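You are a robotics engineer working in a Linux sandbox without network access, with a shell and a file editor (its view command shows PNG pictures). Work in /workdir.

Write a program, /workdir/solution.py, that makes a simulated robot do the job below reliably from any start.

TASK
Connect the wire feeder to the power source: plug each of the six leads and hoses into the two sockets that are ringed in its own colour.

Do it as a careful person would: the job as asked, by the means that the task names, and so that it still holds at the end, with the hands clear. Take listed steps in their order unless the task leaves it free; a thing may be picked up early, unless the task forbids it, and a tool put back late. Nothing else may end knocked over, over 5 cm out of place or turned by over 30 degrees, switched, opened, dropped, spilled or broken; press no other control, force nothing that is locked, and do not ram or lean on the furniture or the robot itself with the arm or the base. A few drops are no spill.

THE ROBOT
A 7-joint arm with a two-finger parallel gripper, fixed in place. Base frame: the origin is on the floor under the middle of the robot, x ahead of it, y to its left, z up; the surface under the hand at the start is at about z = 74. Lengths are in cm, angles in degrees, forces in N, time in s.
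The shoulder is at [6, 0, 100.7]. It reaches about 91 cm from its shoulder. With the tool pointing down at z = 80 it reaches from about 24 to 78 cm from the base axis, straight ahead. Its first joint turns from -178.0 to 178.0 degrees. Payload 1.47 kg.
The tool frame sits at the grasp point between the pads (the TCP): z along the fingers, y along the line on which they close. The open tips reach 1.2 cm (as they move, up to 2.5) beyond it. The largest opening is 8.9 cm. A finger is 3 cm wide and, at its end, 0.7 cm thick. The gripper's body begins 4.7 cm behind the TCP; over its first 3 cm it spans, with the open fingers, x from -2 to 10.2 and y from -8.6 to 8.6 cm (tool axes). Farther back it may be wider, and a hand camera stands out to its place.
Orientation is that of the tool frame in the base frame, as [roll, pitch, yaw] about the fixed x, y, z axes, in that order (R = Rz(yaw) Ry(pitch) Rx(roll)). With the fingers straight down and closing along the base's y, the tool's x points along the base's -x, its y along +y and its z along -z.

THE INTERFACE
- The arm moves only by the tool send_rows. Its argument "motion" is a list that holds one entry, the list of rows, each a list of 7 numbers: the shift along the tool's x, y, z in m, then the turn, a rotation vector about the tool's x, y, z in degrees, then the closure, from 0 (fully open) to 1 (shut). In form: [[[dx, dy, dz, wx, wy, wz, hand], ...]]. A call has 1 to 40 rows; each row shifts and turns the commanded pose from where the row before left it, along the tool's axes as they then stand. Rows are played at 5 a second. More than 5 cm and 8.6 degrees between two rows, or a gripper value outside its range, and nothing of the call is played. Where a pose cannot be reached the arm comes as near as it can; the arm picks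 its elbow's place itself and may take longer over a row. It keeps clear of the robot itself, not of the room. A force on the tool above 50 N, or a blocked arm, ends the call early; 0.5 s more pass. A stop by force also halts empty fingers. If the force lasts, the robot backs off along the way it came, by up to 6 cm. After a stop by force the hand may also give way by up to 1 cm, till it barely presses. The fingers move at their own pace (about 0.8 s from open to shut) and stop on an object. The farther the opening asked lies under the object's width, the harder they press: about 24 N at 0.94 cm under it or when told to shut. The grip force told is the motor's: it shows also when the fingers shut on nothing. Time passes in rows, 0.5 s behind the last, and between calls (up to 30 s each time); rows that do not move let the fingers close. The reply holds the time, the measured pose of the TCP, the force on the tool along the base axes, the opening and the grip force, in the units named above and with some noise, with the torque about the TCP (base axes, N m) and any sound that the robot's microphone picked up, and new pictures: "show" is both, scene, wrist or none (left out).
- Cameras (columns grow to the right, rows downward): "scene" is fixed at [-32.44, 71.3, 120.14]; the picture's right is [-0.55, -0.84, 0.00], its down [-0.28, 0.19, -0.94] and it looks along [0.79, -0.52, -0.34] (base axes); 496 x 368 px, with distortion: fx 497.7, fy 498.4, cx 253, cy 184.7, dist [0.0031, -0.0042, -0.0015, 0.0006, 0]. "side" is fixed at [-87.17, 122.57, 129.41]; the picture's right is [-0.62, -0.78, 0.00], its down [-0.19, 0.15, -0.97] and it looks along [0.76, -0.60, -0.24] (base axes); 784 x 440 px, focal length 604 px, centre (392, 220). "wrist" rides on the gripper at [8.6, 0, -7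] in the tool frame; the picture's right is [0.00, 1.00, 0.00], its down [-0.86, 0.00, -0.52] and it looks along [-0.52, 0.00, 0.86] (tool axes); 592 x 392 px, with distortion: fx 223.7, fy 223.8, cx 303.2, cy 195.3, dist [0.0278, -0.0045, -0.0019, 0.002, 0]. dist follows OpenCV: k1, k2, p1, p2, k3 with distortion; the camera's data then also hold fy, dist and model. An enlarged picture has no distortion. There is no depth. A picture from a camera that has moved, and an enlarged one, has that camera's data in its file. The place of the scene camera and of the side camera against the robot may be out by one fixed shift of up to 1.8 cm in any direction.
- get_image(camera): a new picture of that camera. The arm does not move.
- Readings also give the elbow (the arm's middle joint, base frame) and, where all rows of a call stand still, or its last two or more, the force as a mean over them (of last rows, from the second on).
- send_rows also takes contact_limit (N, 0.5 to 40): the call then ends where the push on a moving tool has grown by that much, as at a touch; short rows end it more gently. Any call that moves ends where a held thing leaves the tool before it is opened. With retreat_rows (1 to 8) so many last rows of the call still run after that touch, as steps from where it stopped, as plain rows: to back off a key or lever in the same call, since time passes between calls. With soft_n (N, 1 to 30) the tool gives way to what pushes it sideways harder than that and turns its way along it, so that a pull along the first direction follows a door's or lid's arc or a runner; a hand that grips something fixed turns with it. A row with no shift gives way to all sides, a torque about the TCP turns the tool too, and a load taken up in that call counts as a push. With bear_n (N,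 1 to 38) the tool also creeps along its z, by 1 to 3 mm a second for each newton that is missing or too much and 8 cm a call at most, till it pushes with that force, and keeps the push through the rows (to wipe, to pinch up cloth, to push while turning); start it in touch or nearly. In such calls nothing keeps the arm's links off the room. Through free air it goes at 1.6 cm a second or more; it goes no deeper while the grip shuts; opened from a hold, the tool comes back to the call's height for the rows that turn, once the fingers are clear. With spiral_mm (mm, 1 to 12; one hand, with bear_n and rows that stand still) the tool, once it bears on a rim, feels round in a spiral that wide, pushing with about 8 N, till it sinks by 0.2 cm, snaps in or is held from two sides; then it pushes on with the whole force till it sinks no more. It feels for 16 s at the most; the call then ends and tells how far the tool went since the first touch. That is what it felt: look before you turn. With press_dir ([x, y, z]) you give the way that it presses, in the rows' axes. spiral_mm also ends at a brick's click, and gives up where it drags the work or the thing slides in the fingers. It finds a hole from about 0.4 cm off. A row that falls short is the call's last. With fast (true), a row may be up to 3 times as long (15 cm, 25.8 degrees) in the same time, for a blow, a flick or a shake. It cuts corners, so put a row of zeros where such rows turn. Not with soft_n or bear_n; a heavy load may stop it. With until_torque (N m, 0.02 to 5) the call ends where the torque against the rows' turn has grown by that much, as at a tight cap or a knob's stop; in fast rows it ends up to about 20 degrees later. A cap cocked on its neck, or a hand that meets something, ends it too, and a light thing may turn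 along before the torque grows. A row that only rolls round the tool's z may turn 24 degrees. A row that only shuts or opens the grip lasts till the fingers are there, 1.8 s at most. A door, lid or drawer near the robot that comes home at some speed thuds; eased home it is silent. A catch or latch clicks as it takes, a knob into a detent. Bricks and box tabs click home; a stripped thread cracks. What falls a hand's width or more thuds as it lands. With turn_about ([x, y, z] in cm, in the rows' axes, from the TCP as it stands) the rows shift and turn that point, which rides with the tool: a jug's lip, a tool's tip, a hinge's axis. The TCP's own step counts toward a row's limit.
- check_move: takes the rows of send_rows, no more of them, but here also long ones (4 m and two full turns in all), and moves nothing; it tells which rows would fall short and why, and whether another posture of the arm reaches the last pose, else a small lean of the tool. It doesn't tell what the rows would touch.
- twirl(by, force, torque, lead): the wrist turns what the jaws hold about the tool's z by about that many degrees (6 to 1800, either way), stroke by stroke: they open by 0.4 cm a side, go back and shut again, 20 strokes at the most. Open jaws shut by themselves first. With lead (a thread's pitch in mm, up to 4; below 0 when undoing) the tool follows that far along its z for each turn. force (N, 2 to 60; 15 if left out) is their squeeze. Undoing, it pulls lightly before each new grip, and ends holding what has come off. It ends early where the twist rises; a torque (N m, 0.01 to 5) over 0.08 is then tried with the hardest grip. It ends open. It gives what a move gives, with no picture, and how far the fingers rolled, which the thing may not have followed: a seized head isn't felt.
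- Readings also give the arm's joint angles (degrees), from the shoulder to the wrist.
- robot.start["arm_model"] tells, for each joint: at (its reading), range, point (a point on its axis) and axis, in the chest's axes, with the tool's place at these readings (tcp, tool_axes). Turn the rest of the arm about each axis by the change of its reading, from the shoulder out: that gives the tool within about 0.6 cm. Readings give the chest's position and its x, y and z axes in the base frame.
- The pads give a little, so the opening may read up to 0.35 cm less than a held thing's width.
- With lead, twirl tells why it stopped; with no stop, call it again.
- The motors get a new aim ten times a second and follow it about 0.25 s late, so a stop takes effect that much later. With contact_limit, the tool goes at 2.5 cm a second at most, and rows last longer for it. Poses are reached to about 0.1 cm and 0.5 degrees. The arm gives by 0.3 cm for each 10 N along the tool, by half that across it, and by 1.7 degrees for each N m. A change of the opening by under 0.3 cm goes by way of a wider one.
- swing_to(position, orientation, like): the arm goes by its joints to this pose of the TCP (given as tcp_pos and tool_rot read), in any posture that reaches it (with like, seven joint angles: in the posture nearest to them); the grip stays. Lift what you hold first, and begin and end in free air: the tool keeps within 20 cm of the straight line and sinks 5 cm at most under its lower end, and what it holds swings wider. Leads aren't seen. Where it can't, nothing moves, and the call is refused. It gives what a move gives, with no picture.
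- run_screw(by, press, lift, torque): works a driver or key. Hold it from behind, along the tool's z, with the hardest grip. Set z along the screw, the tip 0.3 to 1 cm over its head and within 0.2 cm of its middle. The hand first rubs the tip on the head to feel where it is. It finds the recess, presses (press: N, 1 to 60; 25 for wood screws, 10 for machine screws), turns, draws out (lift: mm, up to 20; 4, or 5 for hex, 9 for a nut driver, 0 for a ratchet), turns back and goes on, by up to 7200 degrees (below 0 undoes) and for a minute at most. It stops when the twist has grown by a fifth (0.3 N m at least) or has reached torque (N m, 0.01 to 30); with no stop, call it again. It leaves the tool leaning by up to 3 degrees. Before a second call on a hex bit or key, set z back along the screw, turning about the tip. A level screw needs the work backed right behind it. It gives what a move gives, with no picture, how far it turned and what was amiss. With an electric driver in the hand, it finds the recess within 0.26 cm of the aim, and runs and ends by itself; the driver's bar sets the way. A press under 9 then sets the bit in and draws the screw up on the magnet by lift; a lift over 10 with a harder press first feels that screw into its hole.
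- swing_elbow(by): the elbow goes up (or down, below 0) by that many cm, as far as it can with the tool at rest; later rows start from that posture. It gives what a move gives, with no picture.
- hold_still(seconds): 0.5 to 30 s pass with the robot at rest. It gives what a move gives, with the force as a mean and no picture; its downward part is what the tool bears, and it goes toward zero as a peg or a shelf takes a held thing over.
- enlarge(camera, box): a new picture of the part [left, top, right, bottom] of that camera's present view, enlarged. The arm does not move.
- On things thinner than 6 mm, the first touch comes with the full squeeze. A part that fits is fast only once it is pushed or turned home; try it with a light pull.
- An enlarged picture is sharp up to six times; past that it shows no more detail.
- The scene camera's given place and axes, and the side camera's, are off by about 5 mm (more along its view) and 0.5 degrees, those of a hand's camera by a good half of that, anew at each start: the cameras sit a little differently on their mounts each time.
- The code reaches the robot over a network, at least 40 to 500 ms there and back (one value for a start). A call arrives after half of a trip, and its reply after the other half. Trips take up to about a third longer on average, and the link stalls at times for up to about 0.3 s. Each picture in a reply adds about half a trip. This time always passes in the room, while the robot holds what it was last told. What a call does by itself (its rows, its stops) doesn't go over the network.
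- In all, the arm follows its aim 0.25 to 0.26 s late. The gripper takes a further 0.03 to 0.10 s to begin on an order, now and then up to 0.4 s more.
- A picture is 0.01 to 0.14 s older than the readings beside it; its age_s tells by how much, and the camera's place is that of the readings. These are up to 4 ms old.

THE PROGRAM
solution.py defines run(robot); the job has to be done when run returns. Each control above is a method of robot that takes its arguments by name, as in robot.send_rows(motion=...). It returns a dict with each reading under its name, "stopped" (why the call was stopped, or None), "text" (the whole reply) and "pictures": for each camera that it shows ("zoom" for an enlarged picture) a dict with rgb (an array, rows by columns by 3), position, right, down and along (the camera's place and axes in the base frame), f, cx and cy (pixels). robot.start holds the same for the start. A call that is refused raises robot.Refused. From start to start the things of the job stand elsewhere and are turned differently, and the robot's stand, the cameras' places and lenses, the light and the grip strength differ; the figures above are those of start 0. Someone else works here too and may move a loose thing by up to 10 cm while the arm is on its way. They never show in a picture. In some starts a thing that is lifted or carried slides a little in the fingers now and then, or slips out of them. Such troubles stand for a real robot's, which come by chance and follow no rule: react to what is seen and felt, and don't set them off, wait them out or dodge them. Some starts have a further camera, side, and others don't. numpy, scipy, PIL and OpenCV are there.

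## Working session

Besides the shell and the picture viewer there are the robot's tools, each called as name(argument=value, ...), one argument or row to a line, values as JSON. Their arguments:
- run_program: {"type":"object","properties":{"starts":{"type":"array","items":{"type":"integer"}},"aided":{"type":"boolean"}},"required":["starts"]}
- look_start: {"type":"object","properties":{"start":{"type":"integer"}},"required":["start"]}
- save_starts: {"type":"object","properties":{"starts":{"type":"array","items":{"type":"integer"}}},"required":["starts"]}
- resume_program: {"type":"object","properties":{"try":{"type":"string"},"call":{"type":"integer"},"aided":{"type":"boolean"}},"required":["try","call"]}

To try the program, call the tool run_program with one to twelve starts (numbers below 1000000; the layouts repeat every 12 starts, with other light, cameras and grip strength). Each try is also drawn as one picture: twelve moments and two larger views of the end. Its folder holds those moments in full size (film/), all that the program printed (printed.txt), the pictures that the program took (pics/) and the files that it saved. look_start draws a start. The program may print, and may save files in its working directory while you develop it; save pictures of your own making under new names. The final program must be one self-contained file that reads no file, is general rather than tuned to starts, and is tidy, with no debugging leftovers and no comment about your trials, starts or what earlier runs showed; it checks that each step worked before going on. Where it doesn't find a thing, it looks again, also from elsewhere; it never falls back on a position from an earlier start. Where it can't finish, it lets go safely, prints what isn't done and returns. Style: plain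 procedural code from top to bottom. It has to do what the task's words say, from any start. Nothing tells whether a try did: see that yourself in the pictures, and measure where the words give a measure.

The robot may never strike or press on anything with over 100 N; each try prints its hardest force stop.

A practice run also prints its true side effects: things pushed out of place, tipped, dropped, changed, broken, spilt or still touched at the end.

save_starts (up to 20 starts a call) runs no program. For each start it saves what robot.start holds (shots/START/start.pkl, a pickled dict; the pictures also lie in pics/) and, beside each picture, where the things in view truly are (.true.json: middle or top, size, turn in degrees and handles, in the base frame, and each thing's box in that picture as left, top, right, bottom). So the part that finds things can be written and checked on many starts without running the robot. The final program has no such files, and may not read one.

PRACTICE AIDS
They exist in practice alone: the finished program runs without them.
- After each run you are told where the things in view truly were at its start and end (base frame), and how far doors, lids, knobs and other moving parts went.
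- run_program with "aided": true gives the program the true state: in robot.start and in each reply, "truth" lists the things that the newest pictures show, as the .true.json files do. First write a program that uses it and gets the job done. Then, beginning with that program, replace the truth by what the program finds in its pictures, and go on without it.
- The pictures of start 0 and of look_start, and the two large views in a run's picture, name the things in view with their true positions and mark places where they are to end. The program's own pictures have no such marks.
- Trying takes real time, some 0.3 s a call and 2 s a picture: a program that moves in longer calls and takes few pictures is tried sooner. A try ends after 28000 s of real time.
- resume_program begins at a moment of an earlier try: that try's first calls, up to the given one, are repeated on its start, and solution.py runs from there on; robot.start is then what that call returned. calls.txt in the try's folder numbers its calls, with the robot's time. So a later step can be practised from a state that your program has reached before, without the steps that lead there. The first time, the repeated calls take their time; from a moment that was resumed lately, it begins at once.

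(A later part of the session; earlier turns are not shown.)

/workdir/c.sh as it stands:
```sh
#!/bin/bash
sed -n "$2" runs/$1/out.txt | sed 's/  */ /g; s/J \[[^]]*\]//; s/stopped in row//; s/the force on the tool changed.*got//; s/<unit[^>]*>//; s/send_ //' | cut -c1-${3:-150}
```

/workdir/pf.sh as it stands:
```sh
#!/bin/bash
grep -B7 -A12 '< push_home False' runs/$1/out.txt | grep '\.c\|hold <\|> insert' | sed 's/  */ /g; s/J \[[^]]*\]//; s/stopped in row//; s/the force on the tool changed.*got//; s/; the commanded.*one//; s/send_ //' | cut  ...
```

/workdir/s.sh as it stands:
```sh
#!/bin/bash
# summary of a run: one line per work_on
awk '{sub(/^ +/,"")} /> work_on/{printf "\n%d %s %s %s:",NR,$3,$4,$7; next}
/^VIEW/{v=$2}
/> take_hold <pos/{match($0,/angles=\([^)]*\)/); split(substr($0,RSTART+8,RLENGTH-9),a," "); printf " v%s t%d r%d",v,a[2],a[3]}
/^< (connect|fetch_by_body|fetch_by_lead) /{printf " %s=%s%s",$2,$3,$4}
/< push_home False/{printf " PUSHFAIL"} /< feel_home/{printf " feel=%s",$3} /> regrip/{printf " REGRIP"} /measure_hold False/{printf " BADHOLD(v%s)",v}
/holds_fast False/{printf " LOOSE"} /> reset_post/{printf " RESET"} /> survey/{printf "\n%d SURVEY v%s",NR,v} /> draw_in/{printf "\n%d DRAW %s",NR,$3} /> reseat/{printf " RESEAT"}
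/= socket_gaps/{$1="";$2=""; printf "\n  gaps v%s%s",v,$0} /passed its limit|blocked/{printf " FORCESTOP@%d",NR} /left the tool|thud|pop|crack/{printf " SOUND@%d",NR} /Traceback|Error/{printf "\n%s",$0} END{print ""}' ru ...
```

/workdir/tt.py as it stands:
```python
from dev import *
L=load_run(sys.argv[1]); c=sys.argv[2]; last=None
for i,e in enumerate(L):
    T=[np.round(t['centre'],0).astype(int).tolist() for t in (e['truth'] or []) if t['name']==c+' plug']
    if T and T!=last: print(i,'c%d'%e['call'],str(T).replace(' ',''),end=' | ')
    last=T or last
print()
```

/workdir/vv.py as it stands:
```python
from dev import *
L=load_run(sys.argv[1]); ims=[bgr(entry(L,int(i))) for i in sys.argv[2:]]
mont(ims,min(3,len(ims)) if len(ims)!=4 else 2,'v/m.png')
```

run_program(
  starts=[61,73,85,63,75,64,65,69,81,71],
  aided=true,
)

```text
start 61: the program ran to its end; ended at 2587 s after 961 calls; force stops 9, the hardest at 55 N; side effects: link green lead source on the floor; link green lead feeder on the floor; picture: runs/021_start61/film.png
truly, at the start (base frame, cm): black weld lead middle [41.2, 20.7, 74.8]; black plug middle [22.5, 48.2, 75.0], turned 35.0 degrees; black plug middle [62.9, -4.3, 74.9], turned 48.0 degrees; green gas hose middle [25.7, 45.9, 77.5]; green plug middle [2.8, 48.5, 74.9], turned 54.0 degrees; green plug middle [29.7, 68.8, 83.7], turned -166.0 degrees; blue water hose middle [42.1, 23.4, 74.4]; blue plug middle [17.6, 45.8, 74.9], turned 48.0 degrees; blue plug middle [66.5, 0.8, 74.9], turned 47.0 degrees; red water hose middle [35.6, 35.9, 74.4]; red plug middle [12.1, 59.4, 74.9], turned 48.0 degrees; red plug middle [58.8, 12.1, 74.9], turned 45.0 degrees; yellow motor lead middle [49.0, 29.7, 74.4];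 yellow plug middle [23.9, 51.3, 74.9], turned 49.0 degrees; yellow plug middle [74.1, 8.2, 74.9], turned 49.0 degrees; purple sensor lead middle [38.9, 43.3, 74.4]
truly, at the end (base frame, cm): black weld lead middle [36.2, 37.3, 78.1]; black plug middle [26.0, 62.9, 78.8], turned -44.0 degrees; black plug middle [59.0, 26.8, 78.8], turned 147.0 degrees; green gas hose middle [42.3, 22.9, 1.7]; green plug middle [35.1, 12.0, 0.9], turned 127.0 degrees; green plug middle [34.3, 9.1, 0.9], turned 107.0 degrees; blue water hose middle [46.0, 30.3, 78.0]; blue plug middle [33.1, 55.8, 78.8], turned -42.0 degrees; blue plug middle [71.4, 18.7, 78.8], turned 145.0 degrees; red water hose middle [40.3, 27.8, 75.7]; red plug middle [36.6, 52.4, 78.7], turned -44.0 degrees; red plug middle [63.1, 24.1, 78.8], turned 146.0 degrees; yellow motor lead middle [53.0, 26.7, 78.1]; yellow plug middle [40.0, 48.6, 78.8], turned -43.0 degrees; yellow plug middle [75.6, 15.8, 78.8], turned 146.0 degrees; purple sensor lead middle [44.7, 24.4, 75.5]
Not done: the green lead is not fully plugged into the left unit.
Not done: the black lead is not fully plugged into the right unit.
Not done: the green lead is not fully plugged into the right unit.
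Not done: the blue lead is not fully plugged into the right unit.
Not done: the red lead is not fully plugged into the right unit.
Not done: the yellow lead is not fully plugged into the right unit.
Not done: the purple lead is not fully plugged into the right unit.
real 3089 s, clock 2587, setbacks ['gre:fetch_by_body', 'pur:fetch_by_body', 'gre:fetch_by_lead', 'bla:fetch_by_lead', 'gre:draw_in', 'gre:draw_in', 'gre:draw_in', 'gre:connect', 'gre:inspect', 'gre:draw_in', 'gre:inspect', 'gre:connect', 'gre:fetch_by_body', 'gre:inspect', 'gre:fetch_by_lead', 'gre:connect', 'gre:fetch_by_body', 'gre:fetch_by_lead', 'gre:inspect', 'blu:insert', 'pur:inspect', 'yel:inspect', 'red:inspect', 'blu:inspect', 'yel:inspect', 'pur:inspect', 'red:inspect', 'blu:connect', 'yel:fetch_by_body', 'blu:fetch_by_body', 'yel:fetch_by_lead', 'yel:inspect', 'red:inspect', 'blu:inspect', 'yel:connect', 'gre:inspect', 'blu:fetch_by_lead', 'yel:fetch_by_body', 'blu:connect', 'yel:fetch_by_body', 'blu:fetch_by_body', 'yel:inspect', 'yel:fetch_by_lead', 'yel:inspect', 'yel:draw_in', 'red:draw_in', 'blu:draw_in', 'pur:draw_in']

start 73: the program ran to its end; ended at 848 s after 364 calls; force stops 0; side effects: none; picture: runs/021_start73/film.png
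truly, at the start (base frame, cm): black weld lead middle [41.2, 20.7, 74.8]; black plug middle [22.5, 48.2, 75.0], turned 35.0 degrees; black plug middle [62.9, -4.3, 74.9], turned 48.0 degrees; green gas hose middle [25.7, 45.9, 77.5]; green plug middle [2.8, 48.5, 74.9], turned 54.0 degrees; green plug middle [29.7, 68.8, 83.7], turned -166.0 degrees; blue water hose middle [42.1, 23.4, 74.4]; blue plug middle [17.6, 45.8, 74.9], turned 48.0 degrees; blue plug middle [66.5, 0.8, 74.9], turned 47.0 degrees; red water hose middle [35.6, 35.9, 74.4]; red plug middle [12.1, 59.4, 74.9], turned 48.0 degrees; red plug middle [58.8, 12.1, 74.9], turned 45.0 degrees; yellow motor lead middle [49.0, 29.7, 74.4]; yellow plug middle [23.9, 51.3, 74.9], turned 49.0 degrees; yellow plug middle [74.1, 8.2, 74.9], turned 49.0 degrees; purple sensor lead middle [38.9, 43.3, 74.4]
truly, at the end (base frame, cm): black weld lead middle [32.5, 39.1, 76.9]; black plug middle [26.0, 63.0, 78.8], turned -45.0 degrees; black plug middle [57.1, 32.8, 78.8], turned 139.0 degrees; green gas hose middle [33.7, 41.8, 79.5]; green plug middle [29.5, 59.4, 78.7], turned 135.0 degrees; green plug middle [53.3, 36.1, 78.8], turned 136.0 degrees; blue water hose middle [42.2, 30.7, 77.1]; blue plug middle [33.1, 55.8, 78.8], turned -43.0 degrees; blue plug middle [68.2, 22.8, 78.8], turned 137.0 degrees; red water hose middle [39.0, 28.8, 75.9]; red plug middle [36.6, 52.3, 78.7], turned -43.0 degrees; red plug middle [60.8, 29.4, 78.7], turned 138.0 degrees; yellow motor lead middle [46.0, 26.3, 75.9]; yellow plug middle [40.1, 48.8, 78.7], turned -44.0 degrees; yellow plug middle [71.8, 19.3, 78.8], turned 138.0 degrees; purple sensor lead middle [43.3, 29.6, 76.2]
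real 1123 s, clock 848, setbacks ['gre:fetch_by_body', 'pur:fetch_by_body', 'gre:fetch_by_body', 'blu:connect', 'blu:fetch_by_body', 'gre:draw_in']

start 85: the program ran to its end; ended at 862 s after 329 calls; force stops 0; side effects: none; picture: runs/021_start85/film.png
truly, at the start (base frame, cm): black weld lead middle [41.2, 20.7, 74.8]; black plug middle [22.5, 48.2, 75.0], turned 35.0 degrees; black plug middle [62.9, -4.3, 74.9], turned 48.0 degrees; green gas hose middle [25.7, 45.9, 77.5]; green plug middle [2.8, 48.5, 74.9], turned 54.0 degrees; green plug middle [29.7, 68.8, 83.7], turned -166.0 degrees; blue water hose middle [42.1, 23.4, 74.4]; blue plug middle [17.6, 45.8, 74.9], turned 48.0 degrees; blue plug middle [66.5, 0.8, 74.9], turned 47.0 degrees; red water hose middle [35.6, 35.9, 74.4]; red plug middle [12.1, 59.4, 74.9], turned 48.0 degrees; red plug middle [58.8, 12.1, 74.9], turned 45.0 degrees; yellow motor lead middle [49.0, 29.7, 74.4]; yellow plug middle [23.9, 51.3, 74.9], turned 49.0 degrees; yellow plug middle [74.1, 8.2, 74.9], turned 49.0 degrees; purple sensor lead middle [38.9, 43.3, 74.4]
truly, at the end (base frame, cm): black weld lead middle [33.3, 38.4, 76.8]; black plug middle [26.0, 63.0, 78.8], turned -45.0 degrees; black plug middle [57.1, 32.9, 78.8], turned 138.0 degrees; green gas hose middle [33.0, 41.0, 78.9]; green plug middle [29.4, 59.4, 78.7], turned 135.0 degrees; green plug middle [53.3, 36.2, 78.8], turned 136.0 degrees; blue water hose middle [42.1, 31.0, 76.6]; blue plug middle [33.1, 55.8, 78.7], turned -43.0 degrees; blue plug middle [68.2, 22.8, 78.8], turned 137.0 degrees; red water hose middle [37.4, 30.9, 75.9]; red plug middle [36.6, 52.4, 78.8], turned -45.0 degrees; red plug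 middle [60.8, 29.4, 78.7], turned 138.0 degrees; yellow motor lead middle [47.5, 25.8, 75.8]; yellow plug middle [40.1, 48.7, 78.7], turned -42.0 degrees; yellow plug middle [71.8, 19.3, 78.8], turned 138.0 degrees; purple sensor lead middle [44.3, 31.0, 77.1]
real 1024 s, clock 862, setbacks ['gre:fetch_by_body', 'pur:fetch_by_body', 'pur:fetch_by_lead', 'gre:draw_in']

start 63: the program ran to its end; ended at 754 s after 306 calls; force stops 0; side effects: none; picture: runs/021_start63/film.png
truly, at the start (base frame, cm): black weld lead middle [38.2, 6.9, 74.4]; black plug middle [38.8, 40.2, 74.9], turned -1.0 degrees; black plug middle [37.8, -26.4, 74.9], turned -1.0 degrees; green gas hose middle [43.1, 13.3, 74.4]; green plug middle [44.2, 46.5, 74.9], turned -2.0 degrees; green plug middle [41.9, -19.8, 74.9], turned -2.0 degrees; blue water hose middle [46.5, -4.0, 74.4]; blue plug middle [47.1, 29.2, 74.9], turned -1.0 degrees; blue plug middle [46.0, -37.2, 74.9], turned -1.0 degrees; red water hose middle [61.9, 22.6, 74.4]; red plug middle [65.8, 55.5, 74.9], turned -14.0 degrees; red plug middle [59.0, -10.5, 74.9], turned -6.0 degrees; yellow motor lead middle [52.6, 9.1, 74.4]; yellow plug middle [53.0, 42.2, 74.9], turned -1.0 degrees; yellow plug middle [52.2, -24.0, 74.9], turned -1.0 degrees; purple sensor lead middle [57.4, 10.0, 74.4]
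truly, at the end (base frame, cm): black weld lead middle [47.6, 14.5, 77.0]; black plug middle [59.5, 37.6, 78.8], turned -90.0 degrees; black plug middle [62.0, -7.1, 78.8], turned 95.0 degrees; green gas hose middle [45.1, 14.8, 76.0]; green plug middle [59.4, 32.6, 78.7], turned -91.0 degrees; green plug middle [61.4, -2.2, 78.8], turned 96.0 degrees; blue water hose middle [50.3, 1.8, 76.1]; blue plug middle [59.3, 27.6, 78.8], turned -89.0 degrees; blue plug middle [63.3, -22.1, 78.8], turned 94.0 degrees; red water hose middle [46.3, 1.5, 76.1]; red plug middle [59.2, 22.6, 78.7], turned -90.0 degrees; red plug middle [62.3, -12.2, 78.8], turned 96.0 degrees; yellow motor lead middle [49.8, -3.8, 76.0]; yellow plug middle [59.1, 17.6, 78.8], turned -90.0 degrees; yellow plug middle [63.7, -27.1, 78.7], turned 95.0 degrees; purple sensor lead middle [47.2, 0.2, 75.7]
real 869 s, clock 754, setbacks ['red:fetch_by_body', 'pur:fetch_by_body', 'red:fetch_by_body']

start 75: the program ran to its end; ended at 748 s after 315 calls; force stops 0; side effects: none; picture: runs/021_start75/film.png
truly, at the start (base frame, cm): black weld lead middle [38.2, 6.9, 74.4]; black plug middle [38.8, 40.2, 74.9], turned -1.0 degrees; black plug middle [37.8, -26.4, 74.9], turned -1.0 degrees; green gas hose middle [43.1, 13.3, 74.4]; green plug middle [44.2, 46.5, 74.9], turned -2.0 degrees; green plug middle [41.9, -19.8, 74.9], turned -2.0 degrees; blue water hose middle [46.5, -4.0, 74.4]; blue plug middle [47.1, 29.2, 74.9], turned -1.0 degrees; blue plug middle [46.0, -37.2, 74.9], turned -1.0 degrees; red water hose middle [61.9, 22.6, 74.4]; red plug middle [65.8, 55.5, 74.9], turned -14.0 degrees; red plug middle [59.0, -10.5, 74.9], turned -6.0 degrees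; yellow motor lead middle [52.6, 9.1, 74.4]; yellow plug middle [53.0, 42.2, 74.9], turned -1.0 degrees; yellow plug middle [52.2, -24.0, 74.9], turned -1.0 degrees; purple sensor lead middle [57.4, 10.0, 74.4]
truly, at the end (base frame, cm): black weld lead middle [47.4, 14.7, 76.8]; black plug middle [59.5, 37.6, 78.8], turned -90.0 degrees; black plug middle [62.0, -7.1, 78.8], turned 94.0 degrees; green gas hose middle [45.2, 15.5, 75.9]; green plug middle [59.4, 32.6, 78.7], turned -91.0 degrees; green plug middle [61.4, -2.2, 78.8], turned 95.0 degrees; blue water hose middle [50.6, 2.1, 75.9]; blue plug middle [59.3, 27.6, 78.7], turned -89.0 degrees; blue plug middle [63.3, -22.1, 78.7], turned 94.0 degrees; red water hose middle [47.1, 2.3, 75.8]; red plug middle [59.2, 22.6, 78.7], turned -89.0 degrees; red plug middle [62.3, -12.2, 78.8], turned 96.0 degrees; yellow motor lead middle [53.0, -1.1, 75.9]; yellow plug middle [59.1, 17.6, 78.8], turned -90.0 degrees; yellow plug middle [63.7, -27.0, 78.8], turned 93.0 degrees; purple sensor lead middle [52.9, 2.7, 76.2]
real 905 s, clock 748, setbacks ['pur:fetch_by_body', 'red:fetch_by_body', 'red:fetch_by_body', 'pur:fetch_by_lead']

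start 64: the program ran to its end; ended at 702 s after 302 calls; force stops 0; side effects: none; picture: runs/021_start64/film.png
truly, at the start (base frame, cm): black weld lead middle [34.9, 21.5, 74.4]; black plug middle [10.9, 44.6, 74.9], turned 46.0 degrees; black plug middle [59.1, -1.5, 74.9], turned 47.0 degrees; green gas hose middle [28.8, 30.5, 74.4]; green plug middle [4.7, 53.3, 74.9], turned 45.0 degrees; green plug middle [55.7, 11.7, 74.9], turned 67.0 degrees; blue water hose middle [45.4, 26.2, 74.7]; blue plug middle [31.1, 55.8, 74.9], turned 23.0 degrees; blue plug middle [66.6, 1.9, 74.9], turned 58.0 degrees; red water hose middle [30.8, 32.6, 74.4]; red plug middle [8.0, 56.4, 74.9], turned 43.0 degrees; red plug middle [57.7, 14.1, 74.9], turned 65.0 degrees; yellow motor lead middle [46.6, 30.5, 74.4]; yellow plug middle [22.9, 53.5, 74.9], turned 46.0 degrees; yellow plug middle [70.4, 7.4, 74.9], turned 46.0 degrees; purple sensor lead middle [43.9, 38.8, 74.4]
truly, at the end (base frame, cm): black weld lead middle [30.3, 37.3, 76.7]; black plug middle [24.4, 62.2, 78.8], turned -41.0 degrees; black plug middle [56.0, 31.9, 78.8], turned 131.0 degrees; green gas hose middle [29.5, 35.7, 76.4]; green plug middle [28.1, 58.8, 78.8], turned -41.0 degrees; green plug middle [52.7, 35.6, 78.8], turned 132.0 degrees; blue water hose middle [40.7, 29.3, 76.3]; blue plug middle [31.9, 55.6, 78.8], turned -40.0 degrees; blue plug middle [65.8, 20.6, 78.8], turned 131.0 degrees; red water hose middle [35.2, 31.9, 75.9]; red plug middle [35.6, 52.3, 78.8], turned -41.0 degrees; red plug middle [59.2, 28.1, 78.8], turned 131.0 degrees; yellow motor lead middle [44.6, 23.7, 75.7]; yellow plug middle [39.3, 49.0, 78.8], turned -41.0 degrees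; yellow plug middle [69.0, 16.7, 78.7], turned 131.0 degrees; purple sensor lead middle [39.2, 28.3, 76.0]
real 816 s, clock 702, setbacks ['blu:fetch_by_body', 'pur:fetch_by_body', 'pur:fetch_by_body', 'pur:inspect', 'bla:inspect']

start 65: the program ran to its end; ended at 785 s after 352 calls; force stops 0; side effects: none; picture: runs/021_start65/film.png
truly, at the start (base frame, cm): black weld lead middle [36.6, -1.4, 74.4]; black plug middle [36.6, 31.9, 74.9], turned 0.0 degrees; black plug middle [36.8, -34.7, 74.9], turned 0.0 degrees; green gas hose middle [41.8, 10.8, 74.4]; green plug middle [40.6, 44.0, 74.9], turned 2.0 degrees; green plug middle [43.0, -22.3, 74.9], turned 2.0 degrees; blue water hose middle [58.2, -10.7, 74.5]; blue plug middle [59.1, 22.3, 74.9], turned -8.0 degrees; blue plug middle [58.5, -43.8, 74.9], turned -1.0 degrees; red water hose middle [48.4, 7.4, 74.4]; red plug middle [48.6, 40.6, 74.9], turned 0.0 degrees; red plug middle [48.2, -25.7, 74.9], turned 0.0 degrees; yellow motor lead middle [51.5, -1.1, 74.4]; yellow plug middle [51.8, 32.0, 74.9], turned -1.0 degrees; yellow plug middle [51.1, -34.2, 74.9], turned -1.0 degrees; purple sensor lead middle [59.8, 7.4, 74.4]
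truly, at the end (base frame, cm): black weld lead middle [47.6, 12.7, 76.5]; black plug middle [64.3, 33.5, 78.8], turned -89.0 degrees; black plug middle [58.5, -9.3, 78.7], turned 88.0 degrees; green gas hose middle [45.7, 13.1, 76.1]; green plug middle [64.3, 28.5, 78.7], turned -88.0 degrees; green plug middle [58.6, -4.3, 78.8], turned 89.0 degrees; blue water hose middle [50.8, -1.7, 76.0]; blue plug middle [64.4, 23.4, 78.8], turned -88.0 degrees; blue plug middle [58.1, -24.3, 78.8], turned 88.0 degrees; red water hose middle [46.3, 4.7, 75.7]; red plug middle [64.5, 18.5, 78.8], turned -89.0 degrees; red plug middle [58.4, -14.3, 78.8], turned 88.0 degrees; yellow motor lead middle [49.9, -5.6, 75.6]; yellow plug middle [64.5, 13.5, 78.8], turned -89.0 degrees; yellow plug middle [57.9, -29.3, 78.8], turned -76.0 degrees; purple sensor lead middle [53.5, 1.4, 75.9]
real 981 s, clock 785, setbacks ['pur:fetch_by_body', 'pur:fetch_by_body', 'red:fetch_by_lead', 'yel:fetch_by_body', 'blu:fetch_by_body', 'pur:connect', 'yel:fetch_by_body', 'pur:fetch_by_body']

start 69: the program ran to its end; ended at 804 s after 291 calls; force stops 0; side effects: none; picture: runs/021_start69/film.png
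truly, at the start (base frame, cm): black weld lead middle [39.4, -18.1, 74.4]; black plug middle [39.5, 15.2, 74.9], turned 0.0 degrees; black plug middle [39.4, -51.4, 74.9], turned 0.0 degrees; green gas hose middle [43.3, -5.3, 74.4]; green plug middle [44.4, 27.9, 74.9], turned -4.0 degrees; green plug middle [42.5, -38.5, 74.9], turned -2.0 degrees; blue water hose middle [50.8, -24.4, 74.5]; blue plug middle [60.5, -28.9, 74.9], turned 172.0 degrees; blue plug middle [46.5, -50.9, 74.9], turned 1.0 degrees; red water hose middle [57.9, -2.3, 74.7]; red plug middle [51.4, 30.0, 74.9], turned 4.0 degrees; red plug middle [60.6, -34.5, 74.9], turned -13.0 degrees; yellow motor lead middle [49.3, -19.8, 74.6]; yellow plug middle [44.3, -25.1, 75.2], turned -161.0 degrees; yellow plug middle [52.1, -45.4, 74.9], turned -2.0 degrees; purple sensor lead middle [57.0, -6.5, 74.4]
truly, at the end (base frame, cm): black weld lead middle [48.9, -1.3, 76.4]; black plug middle [59.5, 21.7, 78.7], turned -76.0 degrees; black plug middle [66.4, -20.8, 78.8], turned 91.0 degrees; green gas hose middle [47.6, -1.6, 75.9]; green plug middle [60.5, 16.9, 78.7], turned -77.0 degrees; green plug middle [66.1, -15.8, 78.8], turned 92.0 degrees; blue water hose middle [52.3, -13.5, 76.1]; blue plug middle [61.6, 12.0, 78.7], turned -76.0 degrees; blue plug middle [66.7, -35.7, 78.8], turned 91.0 degrees; red water hose middle [50.4, -6.9, 76.0]; red plug middle [62.8, 7.2, 78.8], turned -79.0 degrees; red plug middle [66.4, -25.7, 78.8], turned 92.0 degrees; yellow motor lead middle [53.7, -18.2, 76.4]; yellow plug middle [63.8, 2.2, 78.7], turned -78.0 degrees; yellow plug middle [66.7, -40.7, 78.7], turned 92.0 degrees; purple sensor lead middle [52.0, -14.3, 75.7]
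real 905 s, clock 804, setbacks ['pur:fetch_by_body', 'pur:fetch_by_lead', 'bla:inspect']

start 81: the program ran to its end; ended at 691 s after 290 calls; force stops 0; side effects: none; picture: runs/021_start81/film.png
truly, at the start (base frame, cm): black weld lead middle [39.4, -18.1, 74.4]; black plug middle [39.5, 15.2, 74.9], turned 0.0 degrees; black plug middle [39.4, -51.4, 74.9], turned 0.0 degrees; green gas hose middle [43.3, -5.3, 74.4]; green plug middle [44.5, 27.9, 74.9], turned -4.0 degrees; green plug middle [42.5, -38.6, 74.9], turned -2.0 degrees; blue water hose middle [50.8, -24.4, 74.5]; blue plug middle [60.5, -29.0, 74.9], turned 172.0 degrees; blue plug middle [46.5, -50.9, 74.9], turned 1.0 degrees; red water hose middle [57.9, -2.3, 74.7]; red plug middle [51.4, 30.0, 74.9], turned 4.0 degrees; red plug middle [60.5, -34.5, 74.9], turned -13.0 degrees; yellow motor lead middle [49.3, -19.8, 74.6]; yellow plug middle [44.3, -25.1, 75.2], turned -161.0 degrees; yellow plug middle [52.1, -45.4, 74.9], turned -2.0 degrees; purple sensor lead middle [57.0, -6.5, 74.4]
truly, at the end (base frame, cm): black weld lead middle [48.8, -1.5, 76.6]; black plug middle [59.4, 21.7, 78.8], turned -77.0 degrees; black plug middle [66.3, -20.8, 78.7], turned 91.0 degrees; green gas hose middle [47.9, -2.9, 76.1]; green plug middle [60.5, 16.8, 78.8], turned -78.0 degrees; green plug middle [66.1, -15.8, 78.8], turned 92.0 degrees; blue water hose middle [51.9, -13.6, 76.4]; blue plug middle [61.6, 11.9, 78.8], turned -76.0 degrees; blue plug middle [66.6, -35.8, 78.7], turned 91.0 degrees; red water hose middle [49.5, -7.5, 75.9]; red plug middle [62.8, 7.1, 78.8], turned -78.0 degrees; red plug middle [66.4, -25.7, 78.8], turned 92.0 degrees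; yellow motor lead middle [53.9, -20.3, 77.6]; yellow plug middle [66.6, -40.8, 78.7], turned 93.0 degrees; yellow plug middle [63.8, 2.2, 78.8], turned 104.0 degrees; purple sensor lead middle [51.6, -12.2, 76.0]
real 892 s, clock 691, setbacks ['pur:fetch_by_body', 'pur:fetch_by_lead', 'pur:insert', 'bla:inspect']

start 71: the program ran to its end; ended at 691 s after 273 calls; force stops 0; side effects: none; picture: runs/021_start71/film.png
truly, at the start (base frame, cm): black weld lead middle [37.0, 22.9, 74.4]; black plug middle [13.3, 46.4, 74.9], turned 47.0 degrees; black plug middle [60.3, -0.9, 74.9], turned 44.0 degrees; green gas hose middle [25.7, 38.0, 74.4]; green plug middle [1.2, 60.4, 74.9], turned 47.0 degrees; green plug middle [49.7, 15.0, 74.9], turned 47.0 degrees; blue water hose middle [42.3, 26.5, 74.8]; blue plug middle [13.8, 43.0, 75.0], turned 156.0 degrees; blue plug middle [66.7, 4.4, 74.9], turned 143.0 degrees; red water hose middle [34.2, 34.0, 74.5]; red plug middle [12.7, 58.5, 74.9], turned 29.0 degrees; red plug middle [57.7, 11.1, 74.9], turned 40.0 degrees; yellow motor lead middle [42.7, 38.1, 74.4]; yellow plug middle [19.9, 62.1, 74.9], turned 44.0 degrees; yellow plug middle [65.5, 14.1, 74.9], turned 44.0 degrees; purple sensor lead middle [37.3, 50.8, 74.4]
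truly, at the end (base frame, cm): black weld lead middle [31.8, 45.6, 76.8]; black plug middle [24.2, 68.9, 78.8], turned -48.0 degrees; black plug middle [58.3, 42.2, 78.8], turned 134.0 degrees; green gas hose middle [30.8, 43.7, 76.0]; green plug middle [27.5, 65.2, 78.8], turned -48.0 degrees; green plug middle [54.7, 45.6, 78.8], turned 135.0 degrees; blue water hose middle [43.1, 38.0, 76.8]; blue plug middle [30.8, 61.4, 78.8], turned -47.0 degrees; blue plug middle [68.8, 31.4, 78.7], turned 137.0 degrees; red water hose middle [35.7, 41.4, 76.8]; red plug middle [34.1, 57.7, 78.7], turned -49.0 degrees; red plug middle [61.7, 38.6, 78.8], turned 134.0 degrees; yellow motor lead middle [45.5, 32.1, 75.7]; yellow plug middle [37.3, 53.8, 78.7], turned -48.0 degrees; yellow plug middle [72.3, 27.9, 78.8], turned 135.0 degrees; purple sensor lead middle [40.9, 33.1, 75.5]
real 828 s, clock 690, setbacks ['pur:fetch_by_body', 'blu:fetch_by_lead']
```

```bash
cd /workdir; ./s.sh 021_start61 | sed 's/connect=noroom/nr/; s/fetch_by_//g; s/RESET//g' | grep -v SURVEY | cut -c1-140 | head -32; for r in 61 73 85; do python3 tt.py 021_start$r green; done
```

```text
  
38 green [29.65,69.07,83.69] s0.92:  nr v9 t40 r-19 body=missed 
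66 purple [63.31,21.15,74.89] s0.98: nr v11 t0 r6 body=moved 
95 green [29.74,68.56,83.82] s1.00: nr v14 t40 r0 lead=moved yel red pur yel gre 
438 black [21.14,46.51,74.89] s1.00: nr body=noroom v50 t0 r0 lead=moved bla 
509 blue [18.02,44.38,74.89] s0.77: v55 t20 r0 PUSHFAIL REGRIP OK blu bla 
645 DRAW green v67 t0 r0 SOUND@662 
681 DRAW green v72 t0 r0 
717 DRAW green v77 t0 r0 
753 green [56.27,29.0,74.89] s0.54: v83 t20 r0 connect=missed 
773 green [53.96,28.64,75.29] s0.65: 
800 DRAW green v90 t0 r0 
841 green [48.51,26.7,74.89] s0.80: 
868 green [48.82,27.04,74.89] s0.64: v102 t20 r0 connect=missed 
888 green [47.73,26.81,76.98] s0.87: v104 t0 r0 body=moved 
913 green [42.74,24.92,74.89] s0.98: 
940 green [46.54,25.06,74.89] s0.47: v113 t0 r0 lead=moved 
968 green [41.95,25.37,74.89] s0.90: v115 t20 r0 connect=missed 
987 green [47.95,23.31,75.93] s0.89:  v117 t0 r0 body=missed 
1011 green [48.04,23.32,75.76] s0.69: v120 t0 r0 SOUND@1038 lead=moved 
1040 green [43.05,24.32,74.89] s0.69: 
1071 DRAW green 
  gaps v128  blu:0.10 gre:None bla:-0.00 pur:0.10 yel:0.25 red:0.10 
  gaps v130  red:None bla:0.65 gre:None yel:None blu:None pur:None RESEAT v130 t20 r0 FORCESTOP@1085 
  gaps v132  red:None bla:0.70 gre:None yel:None blu:None pur:None RESEAT v132 t20 r0 FORCESTOP@1094 
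  gaps v134  red:None bla:0.70 gre:None yel:None blu:None pur:None 
1142 blue [73.0,19.58,74.89] s0.63: v144 t20 r0 connect=putback 
1172 purple [68.75,22.47,74.89] s0.63: 
1199 yellow [77.88,16.31,74.89] s0.77: 
1226 red [64.09,25.76,74.89] s0.61: 
1276 blue [72.9,19.38,74.89] s0.59: 
1343 yellow [77.95,16.28,74.89] s0.56: 
0 c2 [[3,48,75],[30,69,84]] | 10 c31 [[3,48,75],[29,69,84]] | 15 c59 [[3,48,75],[14,68,75]] | 17 c68 [[2,48,75],[16,68,75]] | 26 c119 [[2,48,75],[17,68,75]] | 29 c136 [[14,28,54],[51,33,79]] | 30 c144 [[14,28,54],[53,36,79]] | 68 c312 [[18,29,49],[53,36,79]] | 69 c314 [[20,29,49],[53,36,79]] | 73 c332 [[39,7,74],[53,36,79]] | 74 c334 [[33,22,42],[53,36,79]] | 75 c336 [[28,21,41],[53,36,79]] | 78 c352 [[40,6,66],[55,29,79]] | 79 c354 [[35,18,38],[54,29,79]] | 80 c356 [[33,18,37],[54,29,79]] | 81 c358 [[33,16,37],[54,29,79]] | 82 c360 [[32,16,37],[54,29,79]] | 91 c393 [[38,7,65],[49,25,83]] | 92 c395 [[36,13,49],[48,27,77]] | 93 c400 [[32,14,49],[48,27,77]] | 103 c425 [[32,14,49],[48,28,77]] | 105 c437 [[32,13,49],[47,26,77]] | 114 c463 [[32,13,49],[48,24,76]] | 121 c496 [[35,12,1],[34,9,1]] | 
0 c2 [[3,48,75],[30,69,84]] | 10 c33 [[3,48,75],[26,68,84]] | 14 c55 [[2,48,75],[27,68,84]] | 21 c90 [[4,47,75],[9,70,75]] | 29 c133 [[4,47,75],[10,69,75]] | 32 c153 [[4,47,75],[12,68,75]] | 39 c193 [[5,45,75],[50,33,79]] | 40 c201 [[5,45,75],[53,36,79]] | 42 c210 [[4,44,75],[53,36,79]] | 53 c273 [[17,24,61],[53,36,79]] | 70 c332 [[25,38,75],[53,36,79]] | 76 c349 [[27,57,79],[53,36,79]] | 77 c357 [[30,59,79],[53,36,79]] | 
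0 c2 [[3,48,75],[30,69,84]] | 10 c35 [[2,48,75],[12,53,75]] | 14 c57 [[2,48,75],[12,55,75]] | 17 c74 [[3,48,75],[12,54,75]] | 20 c91 [[10,32,58],[51,33,79]] | 21 c99 [[13,28,58],[53,36,79]] | 35 c177 [[14,28,57],[53,36,79]] | 50 c243 [[13,28,57],[53,36,79]] | 55 c269 [[14,28,58],[53,36,79]] | 61 c297 [[24,36,75],[53,36,79]] | 67 c314 [[27,57,79],[53,36,79]] | 68 c322 [[29,59,79],[53,36,79]] | 
```

View /workdir/runs/021_start61/film.png

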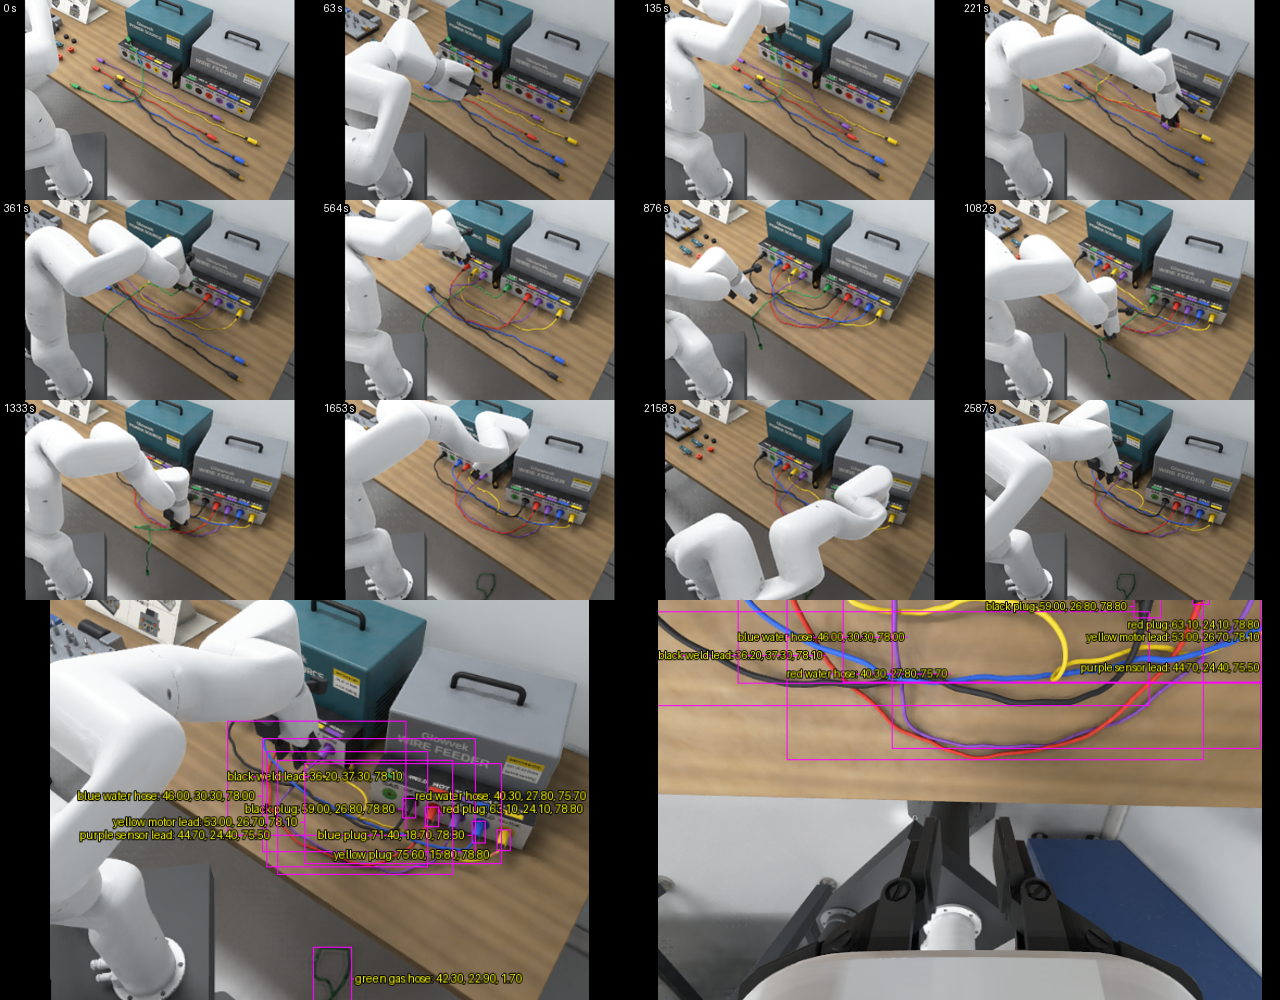

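```bash
cd /workdir && sed -n '645,664p;681,698p;717,736p' runs/021_start61/out.txt | sed 's/  */ /g; s/stopped in row//; s/the force on the tool changed.*got//; s/; the commanded.*one//; s/send_ //' | grep -v "VIEW\|< take\|grip_on" | cut -c1-175; python3 vv.py 021_start61 63 67 72 77 79 80
```

```text
> draw_in green (view63 view64 view65 view66)
 .c299 t795 13 [15.9,27.28,86.39] [40.0,20.0,-0.0] F [0.4,1.0,0.0] w 2.92 J [57,-43,27,175,11,30,31] 
 .c300 t796 1 show [15.92,27.28,86.38] [40.0,20.0,-0.0] F [-0.1,1.6,0.4] w 2.92 J [57,-43,27,175,11,30,31] 
 > take_hold <position=[20.31,30.23,76.54] angles=(30.00 0.00 0.00) opening=1.70 depth=0.80> (0.15 1.30)
 .c301 t798 5 [20.39,30.22,79.52] [30.0,0.0,0.0] F [-0.6,0.0,0.7] w 1.69 J [41,-6,24,156,5,29,31] 
 .c302 t801 8 contact [20.35,30.19,76.63] [30.0,-0.0,0.0] F [0.9,-0.2,0.0] w 1.69 J [40,0,24,157,0,22,35] 
 .c303 t802 1 [20.34,30.19,76.63] [30.0,0.0,0.0] F [-0.5,-0.4,0.6] w 0.45 J [40,0,24,157,0,22,35] 
 .c304 t804 1 contact [20.22,30.26,79.49] [30.0,-0.0,-0.0] F [-0.4,-0.1,-0.6] w 0.45 J [41,-6,25,156,5,30,32] 
 .c305 t819 18 contact [46.36,28.85,100.6] [30.0,-0.0,0.0] F [-2.1,2.1,-3.1] w 0.45 J [27,4,9,106,0,70,6] 
 > put_down [26.07,50.87,74.0] 30.00 0.00
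 .c306 t832 13 contact [26.32,50.7,100.57] [30.0,-0.0,0.0] F [2.1,-2.6,-2.9] w 0.50 J [47,15,24,93,-6,73,42] 
 .c307 t842 12 contact [26.11,50.87,79.08] [30.0,-0.0,0.0] F [-0.2,-0.2,0.1] w 0.46 J [50,30,20,110,-15,43,48] 
 .c308 t844 7 contact [26.08,50.85,76.67] [30.0,-0.0,0.0] F [-0.3,0.0,3.0] w 0.46 J [50,33,19,110,-16,40,49] 
 .c309 t845 1 [26.05,50.8,76.51] [30.0,-0.0,0.0] F [-1.1,0.7,0.4] w 2.84 J [50,33,19,110,-16,40,49] 
 .c310 t848 6 [26.11,50.79,86.01] [30.0,-0.0,0.0] F [0.7,0.1,0.3] w 2.84 J [48,23,22,108,-11,52,46] heard: thud
> survey -12.00
 .c311 t851 15 [58.43,17.32,97.32] [-44.0,31.0,0.0] F [-0.4,0.9,0.5] w 2.84 J [29,9,0,111,-36,56,91] 
> draw_in green (view68 view69 view70 view71)
 .c319 t876 15 [20.25,29.5,86.44] [40.0,20.0,0.0] F [-0.6,0.1,0.1] w 2.84 J [38,-35,38,169,24,25,13] 
 .c320 t877 1 show [20.25,29.53,86.45] [40.0,20.0,0.0] F [-0.5,0.0,-1.1] w 2.84 J [38,-35,38,169,24,25,13] 
 > take_hold <position=[24.49,32.84,76.54] angles=(30.00 0.00 0.00) opening=1.70 depth=0.80> (0.15 1.30)
 .c321 t879 5 [24.32,32.85,79.61] [30.0,0.0,-0.0] F [-0.9,-0.6,0.7] w 1.66 J [12,2,49,148,-3,31,33] 
 .c322 t882 8 contact [24.51,32.78,76.52] [30.0,0.0,-0.0] F [0.4,-0.8,-0.2] w 1.66 J [14,10,44,148,-16,26,42] STOP  8: 
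 .c323 t884 1 [24.51,32.78,76.52] [30.0,0.0,-0.0] F [0.3,-0.7,-0.6] w 0.44 J [14,10,44,148,-17,26,42] 
 .c324 t886 1 contact [24.55,32.75,79.54] [30.0,0.0,-0.0] F [-0.4,-0.3,-0.6] w 0.44 J [12,2,48,148,-4,30,33] 
 .c325 t898 16 contact [46.15,28.91,97.69] [30.0,-0.0,0.0] F [-2.6,3.4,-4.1] w 0.44 J [2,6,35,110,-4,66,8] 
 > put_down [29.23,47.88,74.0] 30.00 0.00
 .c326 t909 12 contact [30.76,46.06,97.43] [29.0,-1.0,-0.0] F [3.9,-4.4,-4.6] w 0.44 J [19,15,48,102,-12,69,41] STOP  11: 
 .c327 t918 40 contact [30.74,46.27,81.96] [29.0,-1.0,-0.0] F [-0.7,0.1,-1.2] w 0.44 J [25,28,40,113,-23,48,49] 
 .c328 t921 13 contact [30.84,46.25,78.42] [29.0,-1.0,-0.0] F [-0.4,-0.3,3.0] w 0.44 J [27,32,37,114,-27,44,51] STOP  11: 
 .c329 t923 1 [30.79,46.26,78.34] [29.0,-1.0,-0.0] F [-0.8,-2.6,1.6] w 2.93 J [28,32,37,114,-27,44,51] 
 .c330 t925 5 [30.72,46.12,85.86] [29.0,-1.0,-0.0] F [0.0,-0.2,0.2] w 2.93 J [24,23,42,112,-19,52,46] 
> draw_in green (view73 view74 view75 view76)
 .c339 t954 22 [22.54,20.46,86.28] [10.0,20.0,-0.0] F [-0.3,0.0,0.7] w 2.94 J [38,-52,34,177,16,38,41] 
 .c340 t955 1 show [22.54,20.48,86.28] [10.0,20.0,-0.0] F [0.1,0.5,0.9] w 2.94 J [38,-52,34,177,16,38,41] 
 > take_hold <position=[28.96,21.65,76.54] angles=(10.00 0.00 0.00) opening=1.70 depth=0.80> (0.15 1.30)
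 .c341 t958 4 [28.9,21.57,79.49] [10.0,-0.0,0.0] F [0.6,0.1,0.1] w 1.72 J [20,-10,25,160,9,29,27] 
 .c342 t960 8 contact [28.88,21.72,76.59] [10.0,0.0,0.0] F [0.0,-0.2,0.0] w 1.72 J [18,-3,26,161,3,22,31] 
 .c343 t962 1 [28.85,21.73,76.57] [10.0,0.0,-0.0] F [0.1,0.1,0.5] w 0.47 J [18,-3,26,161,3,22,31] 
 .c344 t964 1 contact [28.84,21.73,79.47] [10.0,-0.0,-0.0] F [0.0,-0.2,0.4] w 0.47 J [20,-10,26,160,9,29,27] 
 .c345 t975 15 contact [46.32,28.79,97.65] [10.0,-0.0,0.0] F [-1.0,-0.6,-1.7] w 0.47 J [15,5,22,110,-2,66,27] 
 > put_down [29.49,47.63,74.0] 10.00 0.00
 .c346 t984 12 contact [33.9,42.81,97.24] [9.0,-0.0,-1.0] F [4.6,-3.1,-4.8] w 0.47 J [28,10,31,106,-6,67,52] STOP  9: 
 .c347 t993 40 contact [33.68,42.86,81.42] [10.0,-0.0,-0.0] F [-0.4,-0.4,0.2] w 0.47 J [32,22,27,118,-15,44,58] 
 .c348 t996 12 contact [33.72,42.82,76.51] [10.0,-0.0,-0.0] F [0.1,0.4,0.3] w 0.47 J [34,28,24,118,-19,37,61] 
 .c349 t998 1 [33.78,42.9,76.52] [10.0,-0.0,-0.0] F [-1.1,1.5,1.2] w 2.89 J [34,28,24,118,-19,38,61] 
 .c350 t1000 6 [33.78,42.63,86.09] [10.0,-0.0,-0.0] F [-0.5,-1.0,-1.5] w 2.89 J [30,17,28,116,-11,50,55] 
> survey -20.00
 .c351 t1003 12 [52.59,13.09,96.1] [-42.0,29.0,-0.0] F [-0.9,22.2,-23.8] w 2.72 J [11,-4,14,128,-35,50,89] 
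```

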